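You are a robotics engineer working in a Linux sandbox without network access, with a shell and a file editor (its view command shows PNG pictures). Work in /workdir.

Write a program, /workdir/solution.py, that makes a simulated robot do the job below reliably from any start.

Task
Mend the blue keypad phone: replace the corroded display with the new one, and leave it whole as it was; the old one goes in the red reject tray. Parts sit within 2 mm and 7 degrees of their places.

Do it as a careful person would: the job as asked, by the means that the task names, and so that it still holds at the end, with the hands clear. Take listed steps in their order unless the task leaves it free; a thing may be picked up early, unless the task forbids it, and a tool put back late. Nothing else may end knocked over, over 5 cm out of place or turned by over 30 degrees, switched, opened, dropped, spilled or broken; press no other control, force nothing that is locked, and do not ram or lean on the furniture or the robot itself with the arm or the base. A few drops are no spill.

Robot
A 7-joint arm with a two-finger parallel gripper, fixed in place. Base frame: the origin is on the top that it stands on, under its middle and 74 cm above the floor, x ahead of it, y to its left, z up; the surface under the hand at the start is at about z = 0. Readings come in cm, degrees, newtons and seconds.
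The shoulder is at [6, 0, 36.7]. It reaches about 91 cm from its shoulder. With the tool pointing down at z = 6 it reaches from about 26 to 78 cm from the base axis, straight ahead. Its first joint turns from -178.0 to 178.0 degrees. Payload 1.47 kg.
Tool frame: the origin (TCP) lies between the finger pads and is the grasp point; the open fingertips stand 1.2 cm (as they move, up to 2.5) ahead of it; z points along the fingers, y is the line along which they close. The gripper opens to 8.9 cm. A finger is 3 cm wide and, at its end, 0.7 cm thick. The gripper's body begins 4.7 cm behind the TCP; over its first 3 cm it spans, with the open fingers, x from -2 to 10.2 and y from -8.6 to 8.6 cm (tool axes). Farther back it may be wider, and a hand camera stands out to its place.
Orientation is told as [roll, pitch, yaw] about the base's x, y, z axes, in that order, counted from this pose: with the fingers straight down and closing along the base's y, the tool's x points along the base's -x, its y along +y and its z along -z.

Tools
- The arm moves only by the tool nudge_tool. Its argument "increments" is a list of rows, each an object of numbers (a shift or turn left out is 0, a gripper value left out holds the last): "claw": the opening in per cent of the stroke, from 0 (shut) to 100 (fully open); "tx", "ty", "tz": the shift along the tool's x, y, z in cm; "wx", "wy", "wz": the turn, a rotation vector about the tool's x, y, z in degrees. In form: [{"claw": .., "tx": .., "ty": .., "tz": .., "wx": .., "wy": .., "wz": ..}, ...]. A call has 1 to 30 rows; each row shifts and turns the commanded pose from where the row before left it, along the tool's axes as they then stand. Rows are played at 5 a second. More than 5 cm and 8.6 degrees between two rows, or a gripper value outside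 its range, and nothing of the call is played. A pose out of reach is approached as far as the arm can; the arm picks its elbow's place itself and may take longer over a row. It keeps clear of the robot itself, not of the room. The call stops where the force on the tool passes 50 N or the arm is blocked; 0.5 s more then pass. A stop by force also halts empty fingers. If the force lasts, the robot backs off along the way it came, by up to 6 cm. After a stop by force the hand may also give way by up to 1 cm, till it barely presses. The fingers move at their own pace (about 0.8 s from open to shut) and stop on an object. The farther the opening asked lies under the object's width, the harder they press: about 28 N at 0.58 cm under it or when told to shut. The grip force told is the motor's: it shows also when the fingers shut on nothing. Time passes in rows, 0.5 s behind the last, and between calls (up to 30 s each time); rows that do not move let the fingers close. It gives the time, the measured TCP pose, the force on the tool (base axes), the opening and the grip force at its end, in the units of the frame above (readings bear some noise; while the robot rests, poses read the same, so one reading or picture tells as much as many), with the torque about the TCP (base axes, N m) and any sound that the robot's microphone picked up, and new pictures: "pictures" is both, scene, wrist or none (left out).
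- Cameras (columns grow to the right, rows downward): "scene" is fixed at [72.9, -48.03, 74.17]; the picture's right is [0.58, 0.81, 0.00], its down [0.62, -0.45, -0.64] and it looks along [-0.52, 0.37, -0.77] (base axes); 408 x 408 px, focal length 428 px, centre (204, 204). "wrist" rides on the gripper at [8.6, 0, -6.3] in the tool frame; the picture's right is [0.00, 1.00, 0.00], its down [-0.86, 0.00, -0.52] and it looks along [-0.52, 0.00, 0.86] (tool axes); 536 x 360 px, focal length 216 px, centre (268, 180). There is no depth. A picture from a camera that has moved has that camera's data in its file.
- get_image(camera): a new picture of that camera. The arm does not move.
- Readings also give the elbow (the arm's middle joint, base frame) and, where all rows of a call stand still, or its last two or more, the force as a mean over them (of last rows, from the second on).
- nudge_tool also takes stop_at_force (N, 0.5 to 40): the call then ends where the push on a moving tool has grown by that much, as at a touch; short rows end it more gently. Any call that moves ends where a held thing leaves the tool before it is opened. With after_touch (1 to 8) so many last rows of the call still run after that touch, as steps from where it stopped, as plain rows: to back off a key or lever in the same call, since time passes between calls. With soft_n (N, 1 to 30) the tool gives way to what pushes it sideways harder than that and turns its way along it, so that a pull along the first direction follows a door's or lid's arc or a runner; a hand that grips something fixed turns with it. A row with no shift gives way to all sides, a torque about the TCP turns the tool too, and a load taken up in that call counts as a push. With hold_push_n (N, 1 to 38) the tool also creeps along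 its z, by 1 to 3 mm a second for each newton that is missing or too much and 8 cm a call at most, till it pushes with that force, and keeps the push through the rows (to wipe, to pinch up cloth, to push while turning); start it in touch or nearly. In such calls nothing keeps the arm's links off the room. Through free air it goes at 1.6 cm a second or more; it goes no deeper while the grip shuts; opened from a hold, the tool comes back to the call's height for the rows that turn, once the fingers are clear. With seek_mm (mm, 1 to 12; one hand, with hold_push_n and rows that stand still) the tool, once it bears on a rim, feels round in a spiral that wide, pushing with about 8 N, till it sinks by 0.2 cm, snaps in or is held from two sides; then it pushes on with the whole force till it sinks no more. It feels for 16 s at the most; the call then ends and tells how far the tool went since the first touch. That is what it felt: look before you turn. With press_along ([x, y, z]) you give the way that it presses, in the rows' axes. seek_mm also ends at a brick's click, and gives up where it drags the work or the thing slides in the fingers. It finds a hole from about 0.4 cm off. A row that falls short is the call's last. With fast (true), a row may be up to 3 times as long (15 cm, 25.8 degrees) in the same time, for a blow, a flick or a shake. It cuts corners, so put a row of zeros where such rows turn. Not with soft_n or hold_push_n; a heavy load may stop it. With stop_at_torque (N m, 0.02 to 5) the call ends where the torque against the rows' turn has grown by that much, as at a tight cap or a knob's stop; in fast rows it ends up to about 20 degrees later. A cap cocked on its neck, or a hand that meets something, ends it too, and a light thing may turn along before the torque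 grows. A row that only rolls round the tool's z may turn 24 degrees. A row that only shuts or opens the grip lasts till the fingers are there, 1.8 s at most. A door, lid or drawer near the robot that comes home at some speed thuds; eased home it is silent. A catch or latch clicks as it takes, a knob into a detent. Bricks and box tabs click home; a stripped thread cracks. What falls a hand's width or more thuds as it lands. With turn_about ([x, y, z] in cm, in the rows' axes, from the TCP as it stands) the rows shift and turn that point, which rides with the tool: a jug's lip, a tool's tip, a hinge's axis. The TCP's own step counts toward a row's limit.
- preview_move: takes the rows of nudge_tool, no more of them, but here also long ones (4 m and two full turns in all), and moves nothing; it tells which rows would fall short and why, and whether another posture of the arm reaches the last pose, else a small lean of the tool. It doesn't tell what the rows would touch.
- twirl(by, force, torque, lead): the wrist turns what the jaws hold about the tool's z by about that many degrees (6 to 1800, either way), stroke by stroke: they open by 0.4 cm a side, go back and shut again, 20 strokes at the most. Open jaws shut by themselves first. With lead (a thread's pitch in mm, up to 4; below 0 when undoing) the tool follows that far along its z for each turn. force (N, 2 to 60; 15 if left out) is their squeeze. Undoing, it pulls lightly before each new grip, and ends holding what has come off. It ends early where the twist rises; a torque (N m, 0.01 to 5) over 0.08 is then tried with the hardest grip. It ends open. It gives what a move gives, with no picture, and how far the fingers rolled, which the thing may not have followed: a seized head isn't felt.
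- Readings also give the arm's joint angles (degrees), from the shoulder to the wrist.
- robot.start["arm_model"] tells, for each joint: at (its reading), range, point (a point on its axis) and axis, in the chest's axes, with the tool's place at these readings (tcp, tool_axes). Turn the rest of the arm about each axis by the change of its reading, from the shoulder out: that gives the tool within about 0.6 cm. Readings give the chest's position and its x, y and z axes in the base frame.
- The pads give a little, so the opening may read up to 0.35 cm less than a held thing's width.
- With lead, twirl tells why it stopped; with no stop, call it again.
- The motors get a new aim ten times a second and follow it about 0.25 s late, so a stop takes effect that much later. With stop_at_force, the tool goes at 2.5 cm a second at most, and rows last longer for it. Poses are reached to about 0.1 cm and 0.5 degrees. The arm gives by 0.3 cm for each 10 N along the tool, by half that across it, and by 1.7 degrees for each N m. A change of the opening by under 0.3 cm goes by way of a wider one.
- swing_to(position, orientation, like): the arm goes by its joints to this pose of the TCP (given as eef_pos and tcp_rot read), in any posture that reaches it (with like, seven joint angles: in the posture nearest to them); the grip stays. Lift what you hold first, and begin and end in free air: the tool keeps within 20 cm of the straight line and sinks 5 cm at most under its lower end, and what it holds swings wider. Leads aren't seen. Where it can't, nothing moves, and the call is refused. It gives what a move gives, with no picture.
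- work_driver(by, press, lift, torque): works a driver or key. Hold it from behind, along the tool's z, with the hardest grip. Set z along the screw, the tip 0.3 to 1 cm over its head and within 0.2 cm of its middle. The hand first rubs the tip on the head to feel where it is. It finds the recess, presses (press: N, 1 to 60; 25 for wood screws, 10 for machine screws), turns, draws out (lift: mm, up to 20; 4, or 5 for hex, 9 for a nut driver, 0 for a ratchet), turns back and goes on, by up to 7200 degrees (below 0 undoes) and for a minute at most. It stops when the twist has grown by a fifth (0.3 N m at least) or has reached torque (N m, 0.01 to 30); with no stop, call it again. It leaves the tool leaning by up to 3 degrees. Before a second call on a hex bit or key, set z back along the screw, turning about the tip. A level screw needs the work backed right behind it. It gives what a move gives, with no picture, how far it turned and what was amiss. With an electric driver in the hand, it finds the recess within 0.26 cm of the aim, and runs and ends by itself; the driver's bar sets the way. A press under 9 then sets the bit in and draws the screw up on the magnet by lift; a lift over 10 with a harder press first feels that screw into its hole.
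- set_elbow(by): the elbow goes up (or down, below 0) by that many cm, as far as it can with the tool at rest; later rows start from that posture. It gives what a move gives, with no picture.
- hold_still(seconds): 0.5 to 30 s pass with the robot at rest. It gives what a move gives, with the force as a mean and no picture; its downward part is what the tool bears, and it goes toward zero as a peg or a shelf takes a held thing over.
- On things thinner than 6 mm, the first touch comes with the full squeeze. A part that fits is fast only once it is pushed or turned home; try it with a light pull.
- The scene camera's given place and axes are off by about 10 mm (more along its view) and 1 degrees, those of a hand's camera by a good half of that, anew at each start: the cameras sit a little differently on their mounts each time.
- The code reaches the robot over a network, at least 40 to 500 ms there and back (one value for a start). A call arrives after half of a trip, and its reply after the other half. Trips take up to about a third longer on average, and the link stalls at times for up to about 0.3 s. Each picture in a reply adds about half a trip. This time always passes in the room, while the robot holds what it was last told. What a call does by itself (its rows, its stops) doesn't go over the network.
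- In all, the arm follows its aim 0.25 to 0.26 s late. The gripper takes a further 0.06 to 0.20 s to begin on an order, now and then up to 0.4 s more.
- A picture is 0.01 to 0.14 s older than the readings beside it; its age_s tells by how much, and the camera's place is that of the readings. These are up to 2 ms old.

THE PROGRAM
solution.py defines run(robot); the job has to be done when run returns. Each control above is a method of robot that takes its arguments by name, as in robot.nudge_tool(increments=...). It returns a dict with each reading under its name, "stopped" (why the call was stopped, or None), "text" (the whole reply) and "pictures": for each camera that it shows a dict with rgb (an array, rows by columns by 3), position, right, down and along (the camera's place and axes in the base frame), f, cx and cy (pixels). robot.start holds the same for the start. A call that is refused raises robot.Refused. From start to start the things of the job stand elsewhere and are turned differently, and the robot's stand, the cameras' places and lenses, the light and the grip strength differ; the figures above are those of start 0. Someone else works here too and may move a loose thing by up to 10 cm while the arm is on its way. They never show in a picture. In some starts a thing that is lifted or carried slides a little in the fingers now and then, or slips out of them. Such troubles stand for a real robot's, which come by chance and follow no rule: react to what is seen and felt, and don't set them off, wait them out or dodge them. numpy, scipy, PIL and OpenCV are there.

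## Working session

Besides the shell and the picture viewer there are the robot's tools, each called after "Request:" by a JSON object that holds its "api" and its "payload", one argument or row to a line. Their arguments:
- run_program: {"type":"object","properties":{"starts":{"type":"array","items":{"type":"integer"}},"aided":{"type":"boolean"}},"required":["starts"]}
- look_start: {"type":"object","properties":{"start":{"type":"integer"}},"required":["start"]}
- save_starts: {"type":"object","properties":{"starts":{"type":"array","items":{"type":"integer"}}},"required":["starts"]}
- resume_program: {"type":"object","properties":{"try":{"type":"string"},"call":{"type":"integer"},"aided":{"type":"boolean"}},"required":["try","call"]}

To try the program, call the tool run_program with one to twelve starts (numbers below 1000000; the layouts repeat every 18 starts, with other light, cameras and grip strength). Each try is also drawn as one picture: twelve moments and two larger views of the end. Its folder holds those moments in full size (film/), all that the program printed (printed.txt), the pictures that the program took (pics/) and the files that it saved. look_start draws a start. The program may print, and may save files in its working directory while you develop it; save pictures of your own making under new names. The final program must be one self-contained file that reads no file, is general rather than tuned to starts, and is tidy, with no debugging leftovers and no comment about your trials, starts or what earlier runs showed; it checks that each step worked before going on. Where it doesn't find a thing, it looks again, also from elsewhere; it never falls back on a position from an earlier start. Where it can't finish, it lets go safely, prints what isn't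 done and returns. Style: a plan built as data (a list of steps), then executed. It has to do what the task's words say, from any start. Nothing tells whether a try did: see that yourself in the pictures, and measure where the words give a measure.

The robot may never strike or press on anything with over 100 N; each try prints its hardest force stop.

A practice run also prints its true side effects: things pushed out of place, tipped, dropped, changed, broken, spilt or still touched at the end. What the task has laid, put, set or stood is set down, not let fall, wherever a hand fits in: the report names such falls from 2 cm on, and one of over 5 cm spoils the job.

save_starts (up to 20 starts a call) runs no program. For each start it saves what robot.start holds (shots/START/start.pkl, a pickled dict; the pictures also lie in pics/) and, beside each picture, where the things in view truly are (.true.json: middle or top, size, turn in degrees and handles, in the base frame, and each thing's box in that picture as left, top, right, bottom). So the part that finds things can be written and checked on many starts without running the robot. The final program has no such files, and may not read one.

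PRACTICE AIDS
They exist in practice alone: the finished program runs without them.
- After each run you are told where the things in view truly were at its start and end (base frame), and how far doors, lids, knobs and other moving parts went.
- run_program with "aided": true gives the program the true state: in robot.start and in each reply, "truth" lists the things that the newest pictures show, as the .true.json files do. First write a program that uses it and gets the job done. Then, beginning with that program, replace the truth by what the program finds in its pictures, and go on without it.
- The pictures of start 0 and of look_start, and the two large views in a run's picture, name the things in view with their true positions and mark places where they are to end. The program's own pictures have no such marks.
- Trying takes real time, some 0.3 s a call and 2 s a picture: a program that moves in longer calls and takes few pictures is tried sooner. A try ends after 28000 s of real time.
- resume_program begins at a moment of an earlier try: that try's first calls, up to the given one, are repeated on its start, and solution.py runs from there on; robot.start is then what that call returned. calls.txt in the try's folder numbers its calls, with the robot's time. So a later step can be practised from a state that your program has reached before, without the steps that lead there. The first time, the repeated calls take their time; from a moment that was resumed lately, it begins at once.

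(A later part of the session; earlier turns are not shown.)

```bash
cd /workdir; cat src/p4*.py
```

```text
# ---------------------------------------------------------------- the things and how to hold them

# A grip closes on "width" with the fingertips "tip" above the part's underside, at (x, y) in its frame.
# It closes across the part, or "endwise".  The hand may "lean" about the line of closing, or stand "skew" so that
# the part turns as the fingers close.  With "feel" the fingertips first touch down on what is below.
Grip = namedtuple("Grip", "width tip x y endwise lean skew feel cost", defaults=(0.0, 0.0, False, 0, 0, False, 0.0))
# A grasp adds the tool's pose in the part's frame, the part's pose in the tool's once held, and the opening.
Grasp = namedtuple("Grasp", "grip frame held opening")


def long_grips(width, tips):
    return [Grip(width, tip, x, cost=abs(x) + rank) for rank, tip in enumerate(tips)
            for x in (0, -1.2, 1.2, -2.5, 2.5, -4, 4)]


BOARD_GRIPS = (long_grips(4.5, (-0.35, -0.15)) + [Grip(2.6, 0.12, -1.0, -0.6, feel=True, cost=2.5)]
               + [Grip(4.5, 0.05, lean=lean, feel=True, cost=5) for lean in (-20, 20)])
DISPLAY_GRIPS = [Grip(width, tip, x, 0, endwise, lean, skew, False,
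                      endwise + abs(x) + 2 * rank + abs(skew) / 4 + (1 + abs(lean) / 15 if lean else 0))
                 for width, endwise in ((3.8, False), (4.4, True))
                 for lean in (0, *range(-50, -5, 5), *range(10, 55, 5))
                 for rank, tip in enumerate((-0.45, 0.08) if lean else (0.15, 0.3))
                 for x in (0, -0.8, 0.8, -1.5, 1.5) for skew in (0, -8, 8)]


def grasps(grips):
    """Grasps for each grip, from either end and with a wide or narrow opening, sorted by width and opening."""
    groups = {}
    for grip, side, play in itertools.product(grips, (0, 180), (1.0, 0.5)):
        anchor = 1.5 * np.clip(grip.lean / 45, -1, 1)
        height = grip.tip + (1.5 - abs(anchor)) * np.sin(np.radians(abs(grip.lean)))
        spot = pose(yaw=90 * grip.endwise) @ pose(grip.x, grip.y, height, yaw=side)
        hand = pose(pitch=grip.lean) @ DOWN @ pose(x=-anchor, z=-fingertip(grip.width))
        grasp = Grasp(grip._replace(cost=grip.cost + 2 * (1 - play)), spot @ pose(yaw=grip.skew) @ hand,
                      inverse(spot @ hand), grip.width + play + abs(grip.skew) / 30)
        groups.setdefault((grip.width, grasp.opening), []).append(grasp)
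    return groups


def fits_phone(grip):
    """Whether a part held this way can be put into the phone."""
    return not (grip.endwise or grip.lean or grip.skew or grip.feel) and abs(grip.x) < 0.3 * grip.width


class Seat:
    """A part's place in the phone, and how the hand camera saw it there from the tool pose that took it out.

    The part may latch there, or lie inside a rib of that height, on which the fingertips come to rest.
    """

    def __init__(self, frame, latches=False, rib=-np.inf):
        self.frame, self.latches, self.rib = frame, latches, rib
        self.seen = self.tool = None


class Thing:
    """Something on the bench: its look, its latest pose, the heights at which it may lie flat, and its seat."""

    def __init__(self, name, shape, margin=0.05, grips=(), seat=None, levels=()):
        self.name, self.shape, self.margin = name, shape, margin
        self.grasps, self.seat = grasps(grips), seat
        self.levels = np.array([0, *levels, *([seat.frame[2, 3]] if seat else [])])
        self.frame = None
        self.sure = self.seated = False
        self.failed_tools, self.dead_ends = [], []

    def resting(self, frame):
        """The level pose that a measured one stands for, if the thing lies flat on something known; else None."""
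        height = self.levels[np.argmin(np.abs(self.levels - frame[2, 3]))]
        return levelled(frame, height) if abs(height - frame[2, 3]) < 0.25 and tilt(frame) < 12 else None

    def solids(self):
        return self.frame @ self.shape.frame, self.shape.solids

    def corners(self):
        frame, extents = self.solids()
        return place(frame, np.concatenate([corners(extent) for extent in extents]))


Load = namedtuple("Load", "part grasp held")
TRAY_FLOOR, STAND_TOP, BATTERY_TOP = 0.4, 1.27, 2.0
WALL = (-200, 200), (31, 60), (0, 100)  # in the frame of the phone's fixture, which is screwed to the bench
BACK = pose(z=-3.5)
CELL = 0.5
CRUISE = 2.9


class Bench:
    """Where everything is, and where there is room."""

    def __init__(self):
        window = Seat(pose(-3, 0, 2.0), rib=0.15)
        self.phone = Thing("phone", PHONE)
        self.cover = Thing("battery cover", COVER, 0.05, long_grips(5.6, (0.1, 0.4)), Seat(pose(z=3.3), True))
        self.housing = Thing("inner housing", HOUSING, 0.05, long_grips(5.4, (0.4, 0.8)), Seat(pose(z=1.9), True))
        self.board = Thing("circuit board", BOARD, 0.05, BOARD_GRIPS, Seat(pose(z=2.5)), [BATTERY_TOP])
        self.old_display = Thing("corroded display", OLD_DISPLAY, 0.05, DISPLAY_GRIPS, window, [TRAY_FLOOR])
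        self.new_display = Thing("new display", NEW_DISPLAY, 0.05, DISPLAY_GRIPS, window, [STAND_TOP])
        self.stand = Thing("display stand", STAND, 0.1)
        self.tray = Thing("reject tray", TRAY, 0.3)
        self.leaflet = Thing("leaflet", LEAFLET, 1.0)
        self.things = list(vars(self).values())
        marks = np.arange(-REACH, REACH, CELL)
        self.cells = np.dstack([*np.meshgrid(marks, marks), np.zeros((len(marks),) * 2)])
        self.table = np.zeros(self.cells.shape[:2], bool)

    def others(self, thing):
        return [other for other in self.things if other is not thing and other.frame is not None]

    def obstacles(self, skip=None, floor=0.0, margin=0.0):
        groups = [boxes(np.eye(4), PEDESTAL, max(margin, 0.3)),
                  boxes(np.eye(4), [((-200, 200), (-200, 200), (-10, floor))])]
        groups += [] if self.phone.frame is None else [boxes(self.phone.frame, [WALL])]
        groups += [boxes(*thing.solids(), max(margin, thing.margin)) for thing in self.others(skip)]
        return Boxes(*map(np.concatenate, zip(*groups)))

    def has_room(self, tools, part, *widths):
        """For each tool pose, whether the hand can be there with its fingers at these openings."""
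        hand = HAND + [extent for width in widths for extent in fingers(width)]
        return in_reach(tools) & ~collides(tools, hand, self.obstacles(part))

    def passable(self, tools, width, load):
        """For each tool pose, whether hand and load pass well clear of everything, and above all loose things."""
        obstacles = self.obstacles(load and load.part, CRUISE, 0.35)
        blocked = collides(tools, HAND + fingers(width), obstacles)
        if load:
            blocked |= collides(tools @ load.held, load.part.shape.solids, obstacles)
        return in_reach(tools) & ~blocked

    def free_grasps(self, part):
        """The grasps for which the hand has room on its way in, each with its cost."""
        for (width, opening), group in part.grasps.items():
            tools = part.frame @ np.array([grasp.frame for grasp in group])
            free = np.flatnonzero(self.has_room(tools, part, width, opening))
            for back in (3.5, 2.2, 1.0):
                free = free[self.has_room(tools[free] @ pose(z=-back), part, opening)] if len(free) else free
            if len(free):
                bulk = HAND + [extent for extent in fingers(opening) if extent[2][1] < 0]
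                tight = sum(1.0 * collides(tools[free], bulk, self.obstacles(part), gap) for gap in (0.3, 0.6, 1.0))
                costs = tight + np.abs(polar(tools[free])[:, 5]) / 60
                for failed in part.failed_tools:
                    costs += 2 * ((tools[free, :3, :3] * failed[:3, :3]).sum(axis=(1, 2)) > 2.8)
                yield from ((group[index].grip.cost + cost, group[index]) for index, cost in zip(free, costs))

    def ways(self, start, goal, width, load=None):
        """Free ways from start to goal, low ones first.  A hand that starts in a tight spot may work out of it."""
        first, last = polar(start), polar(goal)

        def is_free(stations):
            free = self.passable(from_polar(stations), width, load)
            return free | ((effort(first, stations) < 3) & (np.cumsum(free) == 0) & tight_start & free.any())

        tight_start, tight_goal = ~self.passable(np.array([start, goal]), width, load)
        for rise in () if tight_goal else (1.0, 4.0, 12.0) if load else (12.0,):
            plain = (route for route in plain_routes(first, last, rise)
                     if is_free(np.concatenate([steps(*ends) for ends in zip(route, route[1:])])).all())
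            yield from map(legs, itertools.islice(plain, 0, 7, 3))
            route = winding_route(first, last, rise, is_free)
            if route:
                yield legs(route)

    def over(self, tool, load, way_in=SINK):
        """The nearest pose back along the way in at which the load can be carried, or None."""
        tools = twist(np.outer(np.arange(1.0, 5, 0.1), [*-way_in, 0, 0, 0])) @ tool
        free = np.flatnonzero(self.passable(tools, load.grasp.grip.width, load))
        return tools[free[1]] if len(free) > 1 else None

    def chart(self, view):
        """Note where a view shows bare table top."""
        pixels = view.project(self.cells.reshape(-1, 3)).reshape(*self.table.shape, 2)
        steep = np.linalg.norm(self.cells - view.frame[:3, 3], axis=2) < 2.5 * view.frame[2, 3]
        self.table |= steep & (sample(view.evidence("table", 1.0), pixels) > 0.3)

    def room(self, part, frames, taken=()):
        """How far the part, lying in each of these poses, would be from other things and the table's edge."""
        free = cv2.morphologyEx(self.table.astype(np.uint8), cv2.MORPH_CLOSE, np.ones((3, 3)))
        for outline in [thing.corners() for thing in self.others(part)] + list(taken):
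            cv2.fillConvexPoly(free, cv2.convexHull(np.round((outline[:, :2] + REACH) / CELL).astype(np.int32)), 0)
        gaps = CELL * cv2.distanceTransform(free, cv2.DIST_L2, 5)
        return sample(gaps, (place(frames, part.shape.edges[::2])[..., :2] + REACH) / CELL + 0.5).min(axis=1)

    def parking(self, part, taken=()):
        """Free places on the table for a part, the best first: near, roomy and in line with the phone."""
        marks = np.arange(-42, 42, 1.5)
        spots = np.array(list(itertools.product(marks, marks, [0], [0], [0], (0, -35, 35, -70, 70, 90, 180))))
        frames = self.phone.frame @ twist(spots)
        room = self.room(part, frames, taken)
        detour = np.linalg.norm(frames[:, :2, 3] - part.frame[:2, 3], axis=1) + np.hypot(*spots[:, :2].T)
        bearing, radius = polar(frames @ DOWN).T[:2]
        swing, wanted = np.abs(bearing - polar(self.phone.frame @ DOWN)[0]), 1.7 + np.ptp(part.shape.edges[:, 0]) / 7
        cost = (detour / 2 + 5 * np.maximum(0, wanted - room) + np.abs(spots[:, 5]) / 5
                + np.maximum(0, 26 - radius) + np.maximum(0, swing - 35) / 3)
        for dead_end in part.dead_ends:
            cost += 15 * (np.linalg.norm(frames[:, :2, 3] - dead_end[:2, 3], axis=1) < 8)
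        usable = np.flatnonzero((room > 1.5) & (radius > 22))
        return frames[usable[np.argsort(cost[usable])][:1500]]


# ---------------------------------------------------------------- where parts are to go

class Target:
    """A place for a part: the poses that will do, and a test whether the part is there."""
    base = None
    exact = False

    def __init__(self, bench, part):
        self.bench, self.part = bench, part

    def approaches(self, goals, load):
        """Goals at which the hand has room, no two alike, each with the tool pose to carry the load to."""
        bench, grasp = self.bench, load.grasp
        tools = raised(goals @ inverse(load.held), 0.1 if self.exact else 0.6)
        goals = goals[bench.has_room(tools, self.part, grasp.grip.width, grasp.opening)
                      & bench.has_room(tools @ BACK, self.part, grasp.opening)
                      & (self.exact | (np.abs(polar(tools)[:, 5]) < 120))]
        while len(goals):
            goal = goals[0]
            over = bench.over(goal @ inverse(load.held), load)
            if over is not None:
                yield goal, over
            apart = np.linalg.norm(goals[:, :3, 3] - goal[:3, 3], axis=1)
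            goals = goals[(apart > 0.9) | (goals[:, :3, 0] @ goal[:3, 0] < 0.9)]


class OnTable(Target):
    def goals(self):
        """Places with a straight way back to the phone first.  The cover leaves the nearest one to the housing."""
        bench, taken = self.bench, []
        if self.part is bench.cover and bench.housing.seated:
            taken = [place(spot, HOUSING.edges) for spot in bench.parking(bench.housing)[:1]]
        goals = bench.parking(self.part, taken)
        if self.part.seat.tool is None or not len(goals):
            return goals
        return goals[np.argsort(~self.lead_home(goals), kind="stable")]

    def lead_home(self, goals):
        """For each goal, whether the part can be held there as it is in its seat, and be brought straight over that."""
        bench, part, seat = self.bench, self.part, self.part.seat
        load, width = Load(part, None, inverse(seat.tool) @ seat.seen), np.ptp(part.shape.edges[:, 1]) + 1
        tools = goals @ inverse(load.held)
        there, home = polar(raised(tools, seat.seen[2, 3] + 1.5)), polar(raised(seat.tool, 1.5))
        easy = bench.has_room(tools, part, width) & (np.abs(there[:, 5]) < max(60, abs(home[5]) + 10))
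        for share in np.linspace(0, 0.9, 10):
            if easy.any():
                easy[easy] = bench.passable(from_polar(there[easy] * (1 - share) + home * share), width, load)
        return easy

    def reached(self):
        frame = self.part.frame
        return frame[2, 3] < 0.25 and tilt(frame) < 3 and self.bench.room(self.part, frame[None])[0] > 1.0


class OnBattery(Target):
    """The thin board rests on the battery, where the fingers can get below its edges again."""
    REST = pose(1.8, 0, BATTERY_TOP)

    def __init__(self, bench, part):
        super().__init__(bench, part)
        self.base = bench.housing

    def goals(self):
        return np.array([self.base.frame @ self.REST @ pose(yaw=yaw) for yaw in (0, 180)])

    def reached(self):
        x, y, z = offset(self.base.frame @ self.REST, self.part.frame)[:3]
        return abs(x) < 1.5 and abs(y) < 1.0 and abs(z) < 0.3 and tilt(self.part.frame) < 3


class InTray(Target):
    def __init__(self, bench, part):
        super().__init__(bench, part)
        self.base = bench.tray

    def inside(self, frames, margin):
        outline = place(inverse(self.base.frame) @ frames, self.part.shape.edges)
        return (np.abs(outline) < [5.7 - margin, 4.2 - margin, 1.6]).all(axis=(-2, -1))

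    def goals(self):
        """Poses near the tray's middle first.  Tipped onto one end, the part can go where the hand must lean."""
        spots = np.array(list(itertools.product(np.arange(-3, 3.1, 0.75), np.arange(-1.5, 1.6, 0.75), [0],
                                                [0], [0], range(0, 360, 30))))
        tips = np.array([0, -10, 10, -20, 20, -30, 30])
        rests = np.array([pose(z=TRAY_FLOOR + 2.2 * np.sin(np.radians(abs(tip))), pitch=tip) for tip in tips])
        level = self.base.frame @ twist(spots)
        turn = np.degrees(np.arccos(np.clip(level[:, :3, 0] @ self.part.frame[:3, 0], -1, 1)))
        cost = (np.hypot(*spots[:, :2].T) + turn / 60)[:, None] + np.abs(tips) / 8
        usable = self.inside(level, 0.7)
        return (level[usable, None] @ rests).reshape(-1, 4, 4)[np.argsort(cost[usable].ravel())]

    def reached(self):
        return self.inside(self.part.frame, -0.3) and self.part.frame[2, 3] > TRAY_FLOOR / 2


class InPhone(Target):
    exact = True

    def goals(self):
        return (self.bench.phone.frame @ self.part.seat.frame)[None]

    def miss(self, frame):
        """By how much a pose is off the seat: sideways and upward at the worst point, and upward on average."""
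        edges = self.part.shape.edges
        shift = place(inverse(self.part.seat.seen) @ frame, edges) - edges
        return np.linalg.norm(shift[:, :2], axis=1).max(), shift[:, 2].max(), shift[:, 2].mean()

    def reached(self):
        return self.part.seated
```

```bash
cd /workdir; sed -n 1,330p src/p5*.py
```

```text
# ---------------------------------------------------------------- the job

PLAIN, SEEN, GLIMPSED = 0.68, 0.62, 0.4
# How far a thing may be from where it is believed to be: three shifts and three turns.
FLAT = (0.5, 0.5, 0.01, 0.1, 0.1, 3)
LEVEL = (0.8, 0.8, 0.05, 0.3, 0.3, 6)
BETWEEN = (0.2, 0.1, 0.01, 0.1, 0.1, 1)
SLID = (0.6, 0.1, 0.4, 1.5, 8, 1.5)
NEARBY = (0.3, 0.3, 0.15, 1.5, 1.5, 2.5)
ANYHOW = (0.6, 0.6, 0.6, 8, 8, 6)


class Mender:
    """Finds, takes and puts the parts, and checks each time that it has worked."""

    def __init__(self, robot):
        self.arm, self.bench = Arm(robot), Bench()
        self.first_pose = self.arm.pose
        self.first_view = self.overview = self.arm.view(robot.start["pictures"]["wrist"])
        self.scene_view = View(robot.start["pictures"]["scene"], self.arm.scene)
        self.load = None

    # ---- getting about

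    def way_to(self, goal, width, onward=()):
        """A free route to a pose that the arm can follow, together with the legs onward from it, or None."""
        ways = self.bench.ways(self.arm.pose, goal, width, self.load)
        return next((way for way in itertools.islice(ways, 4) if self.arm.can_drive([*way, *onward])), None)

    def drive(self, way):
        self.arm.drive(way, 2.5 if self.load else 4.4)
        self.check_load()

    def travel(self, goal):
        """Go to a pose by a free route; tells whether there was one."""
        way = self.way_to(goal, self.arm.width)
        if way is not None:
            self.drive(way)
        return way is not None

    def regroup(self, bearing):
        """Take the empty hand up into free air, at this bearing if it can get there, and straighten the arm."""
        now = polar(self.arm.pose)
        for station in ([bearing, 31, 32, 0, 0, 0], [now[0], 31, 32, 0, 0, now[5]], now + [0, 3, 16, 0, 0, 0]):
            if self.travel(from_polar(np.array(station))):
                return self.arm.straighten()

    def unwind(self):
        if self.arm.is_wound() and not self.load:
            self.regroup(polar(self.arm.pose)[0])

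    def check_load(self):
        if self.load and self.arm.width < self.load.grasp.grip.width - 0.4:
            raise Slip("the part is no longer between the fingers")

    # ---- looking

    def look(self, hide_load=True):
        view = self.arm.look()
        if self.bench.leaflet.frame is not None:
            view.hide(self.bench.leaflet.corners(), 2)
        if self.load and hide_load:
            view.hide(place(self.arm.pose @ self.load.held, self.load.part.shape.edges), 6)
        return view

    def look_at(self, point, height, apart_from=None):
        """A view of a point from the nearest pose that shows it and its surroundings, or None."""
        height, marks = 7 if self.load else height, np.arange(-12, 12.1, 2)
        spots = np.array(list(itertools.product(point[0] + marks, point[1] + marks, [height],
                                                [0], [0], range(0, 360, 30))))
        tools = twist(spots) @ DOWN
        eyes = tools @ inverse(self.first_pose) @ self.first_view.frame
        around = point + np.array([(x, y, 0) for x in (-4, 0, 4) for y in (-4, 0, 4)])
        pixels = self.first_view.project(around, eye=eyes)
        hidden = 1 - self.first_view.shows(pixels.reshape(-1, 2)).reshape(len(tools), -1).mean(axis=1)
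        cost = (np.linalg.norm(eyes[:, :3, 3] - point, axis=1) + 20 * hidden + np.abs(polar(tools)[:, 5]) / 30
                + np.linalg.norm(pixels[:, 4] - self.first_view.centre, axis=1) / 40
                + 2 * np.maximum(0, 24 - polar(tools)[:, 1]))
        usable = self.bench.passable(tools, STROKE, self.load) & (hidden < 0.5)
        if apart_from is not None:
            usable &= np.linalg.norm(eyes[:, :3, 3] - apart_from.frame[:3, 3], axis=1) > 8
        rays = twist(np.c_[np.linspace(point, eyes[usable, :3, 3], 12)[3:].reshape(-1, 3),
                           np.zeros((9 * usable.sum(), 3))])
        usable[usable] = ~collides(rays, [((-1, 1),) * 3], self.bench.obstacles()).reshape(9, -1)[1:].any(axis=0)
        self.unwind()
        for tool in tools[usable][np.argsort(cost[usable])][:40:5]:
            if self.travel(tool):
                if not self.load:
                    self.arm.set_opening(STROKE)
                view = self.look()
                self.bench.chart(view)
                return view
        return None

    def confirm(self, thing, view):
        """Whether a view shows a thing about where it is believed to be; corrects its pose if so."""
        frame, score = track(thing.shape, thing.frame, [view], NEARBY if thing.seat else LEVEL)
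        thing.sure = score > SEEN
        if thing.sure:
            self.note(thing, frame, [view])
        return thing.sure

    def note(self, thing, frame, views):
        """Take a measured pose as the thing's own, made exact in height where it lies flat."""
        bench, flat = self.bench, thing.resting(frame)
        if flat is not None:
            frame = levelled(polish(thing.shape, flat, views, flat, np.array(FLAT)), flat[2, 3])
        if thing.frame is not None and distance(thing.frame, frame) > 0.8:
            thing.failed_tools.clear()
        thing.frame, thing.sure = frame, True
        if thing is bench.new_display and frame[2, 3] == STAND_TOP:
            bench.stand.frame = levelled(frame)

    def close_up(self, part, expected):
        """Pose of a part between the fingers.  Its expected height and tilt stand unless it has plainly slid."""
        view = self.look(hide_load=False)
        frame, score = track(part.shape, expected, [view], BETWEEN)
        slid, slid_score = track(part.shape, frame, [view], SLID)
        if slid_score > score + 0.025 and np.abs(offset(expected, slid)[2:5] / [0.17, 2, 2.5]).max() > 1:
            frame, score = slid, slid_score
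        if score < SEEN:
            raise Trouble(f"the {part.name} cannot be made out between the fingers")
        return frame

    def likely_spots(self, thing, heights):
        """Points to look at for a thing, and from how high: its last place, hints from afar, then all around."""
        if thing.frame is not None:
            yield thing.frame[:3, 3], 10
        afar = self.arm.look_from_afar()
        if self.bench.leaflet.frame is not None:
            afar.hide(self.bench.leaflet.corners(), 2)
        for view in (afar, self.overview):
            for frame, score in search(thing.shape, view, heights, LEVEL, 2)[:1]:
                if score > GLIMPSED:
                    yield frame[:3, 3], 10
        for spot in ((0, 0), (17, 3), (-20, 0), (0, -12), (-20, -12), (17, -12), (20, 14), (-35, 0), (30, 0)):
            yield place(self.bench.phone.frame, np.array([[*spot, 0]]))[0], 18

    def find(self, thing):
        """Search for a thing until two close views agree on its pose."""
        heights, spread = ((0, 0.6, 1.3, 2.0, 2.7, 3.5), ANYHOW) if thing.seat else ((0,), LEVEL)
        for point, height in self.likely_spots(thing, heights):
            for _ in range(3):
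                first = self.look_at(point, height)
                found = search(thing.shape, first, heights, spread) if first else []
                if not found or found[0][1] < GLIMPSED:
                    break
                moved = np.linalg.norm(found[0][0][:2, 3] - point[:2])
                point, was_close, height = found[0][0][:3, 3], height == 10 and moved < 4, 10
                if was_close:
                    second = self.look_at(point, height, first)
                    views = [first, second] if second else [first]
                    found += search(thing.shape, second, heights, spread, 2) if second else []
                    frame, score = max((track(thing.shape, frame, views, spread) for frame, _ in found),
                                       key=lambda fit: fit[1])
                    if score > SEEN:
                        return self.note(thing, track(thing.shape, frame, views, np.multiply(spread, 0.5))[0], views)
                    break
        raise Lost(f"the {thing.name} was not found")

    # ---- the first look round

    def rise_over(self, point):
        """Go above a point, higher than anything on the bench, and turn the camera outward there."""
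        start, goal = polar(self.arm.pose), polar(pose(*point) @ DOWN)
        up = np.r_[start[0], max(start[1], 31), max(start[2], 32), start[3:]]
        across = np.r_[goal[0], max(goal[1], 31), up[2:]]
        self.drive(legs([start, up, across, np.r_[across[:2], 32, 0, 0, 0]]))

    def scan_from(self, point):
        """Look around from high above a point for the phone and the leaflet."""
        bench, arm = self.bench, self.arm
        self.rise_over(point)
        overhead = arm.pose
        for turn in (0, 70, -70):
            arm.move(overhead @ pose(yaw=turn), 4)
            view = arm.look()
            for thing in (bench.phone, bench.leaflet):
                found = search(thing.shape, view, [0], LEVEL, 4) if thing.frame is None else []
                if found and found[0][1] > PLAIN:
                    thing.frame = levelled(found[0][0])
                    if thing is bench.phone:
                        self.overview = view
                        view.learn_table(thing.frame)
                        self.scene_view.learn_table(thing.frame)
            if bench.phone.frame is not None and bench.leaflet.frame is not None:
                return

    def find_phone(self):
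        """Look for the phone where the first pictures hint at it, then in the middle of the scene."""
        hints = [hint for view in (self.first_view, self.scene_view) for hint in search(PHONE, view, [0], LEVEL, 2)]
        points = [frame[:3, 3] for frame, score in sorted(hints, key=lambda hint: -hint[1])[:1] if score > SEEN]
        for point in points + [self.scene_view.lift(self.scene_view.centre[None], 0)[0]]:
            self.scan_from(point)
            if self.bench.phone.frame is not None:
                return
        raise Lost("the phone was not found")

    def survey(self):
        """Measure the phone closely, the camera's own error with it, and chart the free table around it."""
        bench, views = self.bench, [self.overview]
        bearing, radius = polar(bench.phone.frame @ DOWN)[:2]
        for aside, out, height, turn in ((0, 5, 19, 0), (-2, 2, 11, 90), (0, 2, 9, 0), (2, 2, 11, -90)):
            station = np.array([bearing + np.degrees(aside / radius), max(radius, 22) + out, height, 0, 0, turn])
            if self.travel(from_polar(station)):
                views.append(self.arm.look())
        phone = calibrate(views, bench.phone.frame)
        if len(views) < 3 or quality(PHONE, phone, views) < SEEN:
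            raise Trouble("the phone could not be measured")
        bench.phone.frame = max((phone, phone @ pose(yaw=180)),
                                key=lambda frame: quality(COVER, frame @ bench.cover.seat.frame, views[1:]))
        for part in (bench.cover, bench.housing, bench.board, bench.old_display):
            part.frame = bench.phone.frame @ part.seat.frame
            part.sure = part.seated = True
        if bench.leaflet.frame is not None:
            bench.leaflet.frame = levelled(track(LEAFLET, bench.leaflet.frame, views, LEVEL)[0])
        for view in views:
            bench.chart(view)
            if bench.leaflet.frame is not None:
                view.hide(bench.leaflet.corners(), 2)

    def locate(self, name):
        self.find(getattr(self.bench, name))

    # ---- taking

    def options(self, part, target):
        """Grasps that might do, best first, each with the place to bring the part to: the target or a halfway stop."""
        options, halfway = [], self.resting_place(part)
        for cost, grasp in self.bench.free_grasps(part):
            tool = self.bench.phone.frame @ part.seat.frame @ grasp.frame
            if part.seated:
                cost += 10 * (abs(polar(tool)[5]) > 110) + 20 * (not fits_phone(grasp.grip))
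            if not target.exact or (fits_phone(grasp.grip) and tool[:3, 0] @ part.seat.tool[:3, 0] > 0):
                options.append((cost, grasp, target))
            if type(halfway) is not type(target):
                options.append((cost + 7, grasp, halfway))
        return [option[1:] for option in sorted(options, key=lambda option: option[0])]

    def choose(self, part, target):
        """The best grasp and stop with which the part can be taken and brought on, and the way to it; or None."""
        bench, arm, goals, tries = self.bench, self.arm, {}, 0
        for grasp, stop in self.options(part, target):
            tool, load = part.frame @ grasp.frame, Load(part, grasp, grasp.held)
            clear = bench.over(tool, load, tool[:3, 2])
            if clear is None or not bench.passable((tool @ BACK)[None], grasp.opening, None)[0]:
                continue
            if stop not in goals:
                goals[stop] = stop.goals()
            places = list(itertools.islice(stop.approaches(goals[stop], load), 4))
            if not places:
                continue
            if abs(arm.width - grasp.opening) > 0.3:
                arm.set_opening(grasp.opening)
            there_and_back = [tool[None], clear[None]]
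            way = self.way_to(tool @ BACK, grasp.opening, there_and_back)
            for goal, over in places if way is not None else ():
                carry = next(bench.ways(clear, over, grasp.grip.width, load), None)
                if carry is not None and arm.can_drive([*way, clear[None], *carry, (goal @ inverse(grasp.held))[None]]):
                    return grasp, way, stop
            tries += 1
            if tries == 30:
                break
        return None

    def take(self, part, grasp, way):
        """Go to the part, look at it once more, grip it and lift it."""
        arm, grip, expected = self.arm, grasp.grip, part.frame
        part.failed_tools.append(expected @ grasp.frame)
        arm.set_opening(grasp.opening)
        self.drive(way)
        if not self.confirm(part, self.look()) or distance(part.frame, expected) > 0.8:
            raise Trouble(f"the {part.name} is not where it was")
        tool, part.sure = part.frame @ grasp.frame, False
        arm.move(tool @ pose(z=-2.0))
        touched = arm.feel(tool, tool[:3, 2], 0.4) if grip.feel else arm.reach_in(tool)
        miss = offset(tool, arm.pose)
        if miss[2] < (-0.3 if touched else min(-0.3, 1.3 * grip.tip)):
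            raise Trouble(f"the fingers did not get down beside the {part.name}")
        if part.seat.seen is None:
            part.seat.seen, part.seat.tool = self.close_up(part, part.frame), tool
        part.seated = False
        arm.set_opening(grip.width - 0.6)
        if abs(arm.width - grip.width) > 0.35:
            arm.set_opening(grasp.opening)
            raise Trouble(f"the fingers did not close on the {part.name}")
        self.load = Load(part, grasp, pose(x=-miss[0], z=-miss[2]) @ grasp.held)
        part.failed_tools.clear()
        clear = self.bench.over(arm.pose, self.load, tool[:3, 2])
        arm.move(arm.pose @ pose(z=-1.0), 0.12)
        self.check_load()
        if clear is not None:
            arm.move(clear, 0.5)

    # ---- putting

    def carry(self, target):
        """Bring the load over the best free goal of the target; gives that goal."""
        self.load.part.frame = self.arm.pose @ self.load.held
        for goal, over in itertools.islice(target.approaches(target.goals(), self.load), 6):
            if self.travel(over):
                return goal
        raise Trouble(f"there is no way to carry the {self.load.part.name} to its place")

    def put(self, target):
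        """Set the load down at the target, where things may have been moved meanwhile, and let go of it."""
        bench, part = self.bench, self.load.part
        for _ in range(3):
            goal = self.carry(target)
            if target.base is bench.tray:
                before = bench.tray.frame
                if not self.confirm(bench.tray, self.look()):
                    self.find(bench.tray)
                if distance(before, bench.tray.frame) > 0.5:
                    continue
            tool = goal @ inverse(self.load.held)
            touched = self.arm.feel(tool, SINK, 0.6)
            self.check_load()
            if touched and self.arm.pose[2, 3] < tool[2, 3] + 0.7:
                self.release()
                self.arm.move(self.arm.pose @ BACK, 0.7)
                self.confirm(part, self.look())
                return
            self.arm.move(raised(tool, CRUISE + 0.2))
            for thing in [target.base] if target.base else [bench.tray, bench.new_display]:
                if thing is not part:
                    self.find(thing)
        raise Trouble(f"the {part.name} could not be set down")
```

```bash
cd /workdir; sed -n 331,800p src/p5*.py
```

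```text
    def release(self, push=0.0):
        part, grasp, held = self.load
        part.frame, self.load = self.arm.pose @ held, None
        self.arm.set_opening(grasp.opening, push)

    def fit(self, target):
        """Put the load into its seat in the phone, and check that it lies there as it did, and has latched."""
        arm, part = self.arm, self.load.part
        wanted = arm.latches + part.seat.latches
        self.carry(target)
        self.insert(target)
        if part.seat.latches and arm.latches < wanted:
            arm.sink(0.7, 12)
        self.release(0.15 * part.seat.latches)
        part.frame = self.close_up(part, part.seat.seen)
        aside, above, _ = target.miss(part.frame)
        arm.move(arm.pose @ BACK, 0.7)
        self.confirm(part, self.look())
        if not part.seat.latches:
            part.seated = aside < 0.13 and above < 0.11
        elif aside < 0.25 and above < 0.6:
            part.seated = arm.latches >= wanted or self.press_home(part, wanted)
        if not part.seated:
            raise Trouble(f"the {part.name} does not lie in its seat")

    def insert(self, target):
        """Lower the load into its seat, at the aim and then at spots around it, until it goes all the way."""
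        arm, (part, grasp, _) = self.arm, self.load
        clear, play = (1.0, 0.35) if part.seat.latches else (0.5, 0.07)
        for scatter in np.linspace(0, 0.06, 9):
            held = inverse(arm.pose) @ self.close_up(part, arm.pose @ self.load.held)
            self.load = Load(part, grasp, held)
            goal = part.seat.seen @ pose(*RANDOM.uniform(-scatter, scatter, 2))
            tool = raised(goal @ inverse(held), 0.15)
            if not self.bench.has_room(tool[None], part, grasp.grip.width, grasp.opening)[0]:
                raise Trouble(f"the {part.name} has slid too far in the fingers")
            arm.line_up(raised(goal, clear), held)
            arm.sink(clear + 0.4)
            self.check_load()
            above_rib = arm.pose[2, 3] - fingertip(grasp.grip.width) - goal[2, 3] - part.seat.rib
            if min(target.miss(arm.pose @ held)[2], above_rib) < play:
                return
            arm.move(raised(arm.pose, clear + 0.2), 0.15)
        raise Trouble(f"the {part.name} does not go into its seat")

    def press_home(self, part, wanted):
        """Press a part down with the shut fingertips; tells whether the wanted count of latches is then reached."""
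        arm, top = self.arm, part.shape.solids[:, 2, 1].max()
        tool = min((part.seat.seen @ pose(z=top + fingertip(0), yaw=side) @ DOWN for side in (0, 180)),
                   key=lambda tool: abs(polar(tool)[5]))
        if self.travel(raised(tool, 2.0)):
            arm.set_opening(0)
            for force in (20, 32):
                if arm.latches < wanted:
                    arm.feel(tool, SINK, 1.6, force)
            arm.move(raised(tool, 2.0))
        return arm.latches >= wanted

    # ---- mishaps

    def resting_place(self, part):
        return (OnBattery if part is self.bench.board else OnTable)(self.bench, part)

    def lay_down(self):
        """Lower the load where it is until it rests on something, and let go."""
        self.arm.feel(raised(self.arm.pose, -(self.arm.pose @ self.load.held)[2, 3]), SINK, 0.3)
        self.release()

    def back_off(self):
        """Draw the empty hand back along its axis until it is clear of everything."""
        tools = self.arm.pose @ twist(np.outer(np.arange(0, 4.1, 0.5), [0, 0, -1, 0, 0, 0]))
        self.arm.move(tools[np.argmax([*self.bench.passable(tools[:-1], self.arm.width, None), True])], 0.7)

    def recover(self, trouble):
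        """After a mishap, end with empty fingers above the bench."""
        if self.load:
            part = self.load.part
            try:
                if not isinstance(trouble, Slip):
                    return self.put(self.resting_place(part))
            except Slip:
                pass
            except Trouble:
                with contextlib.suppress(Trouble):
                    if self.load:
                        self.lay_down()
            if self.load:
                self.release()
            part.frame, part.sure = levelled(part.frame), False
        for _ in range(2):
            with contextlib.suppress(Trouble):
                return self.back_off()

    # ---- the steps

    def transfer(self, name, destination):
        """Bring a part to its destination, by way of a halfway stop where one grasp will not do for both ends."""
        part = getattr(self.bench, name)
        target = destination(self.bench, part)
        for _ in range(4):
            if not (part.sure or part.seated):
                self.find(part)
            if target.reached():
                return
            self.unwind()
            choice = self.choose(part, target)
            if choice is None:
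                self.regroup(polar(part.frame @ DOWN)[0])
                choice = self.choose(part, target)
            if choice is None:
                part.sure = False
                raise Trouble(f"there is no way to take hold of the {part.name}")
            grasp, way, stop = choice
            if stop is not target:
                part.dead_ends.append(part.frame)
            self.take(part, grasp, way)
            (self.fit if stop.exact else self.put)(stop)
        raise Trouble(f"the {part.name} has not come to its place")

    def stand_clear(self):
        """Lift the open hand well above the work."""
        station = polar(self.arm.pose)
        self.arm.set_opening(STROKE)
        self.travel(from_polar(np.r_[station[0], max(station[1], 28), max(station[2], 18), 0, 0, 0]))

    def perform(self, step):
        """Do a step, and try it again whatever slips or shifts on the way."""
        vain_searches = 0
        for tries_left in reversed(range(step.tries)):
            try:
                return step.action(self, *step.arguments)
            except (Trouble, self.arm.robot.Refused) as trouble:
                self.recover(trouble)
                vain_searches += isinstance(trouble, Lost)
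                if not tries_left or vain_searches == 3:
                    raise
                print(f"Trying again: {trouble}.")


Step = namedtuple("Step", "title tries action arguments", defaults=((),))
PLAN = [
    Step("find the phone", 2, Mender.find_phone),
    Step("measure the phone and the room around it", 2, Mender.survey),
    Step("find the new display", 3, Mender.locate, ("new_display",)),
    Step("find the reject tray", 3, Mender.locate, ("tray",)),
    Step("take off the battery cover", 12, Mender.transfer, ("cover", OnTable)),
    Step("take out the inner housing with the battery", 12, Mender.transfer, ("housing", OnTable)),
    Step("lift out the circuit board", 12, Mender.transfer, ("board", OnBattery)),
    Step("put the corroded display in the reject tray", 12, Mender.transfer, ("old_display", InTray)),
    Step("seat the new display", 16, Mender.transfer, ("new_display", InPhone)),
    Step("put the circuit board back on its pins", 12, Mender.transfer, ("board", InPhone)),
    Step("snap the inner housing back", 12, Mender.transfer, ("housing", InPhone)),
    Step("snap the battery cover back", 12, Mender.transfer, ("cover", InPhone)),
    Step("move the hand clear", 2, Mender.stand_clear),
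]


def run(robot):
    mender = Mender(robot)
    for index, step in enumerate(PLAN):
        try:
            mender.perform(step)
        except (Trouble, robot.Refused) as trouble:
            print(f"Stopped: {trouble}.")
            print("Not done:", "; ".join(later.title for later in PLAN[index:]) + ".")
            return
        print(f"Done: {step.title}.")
```

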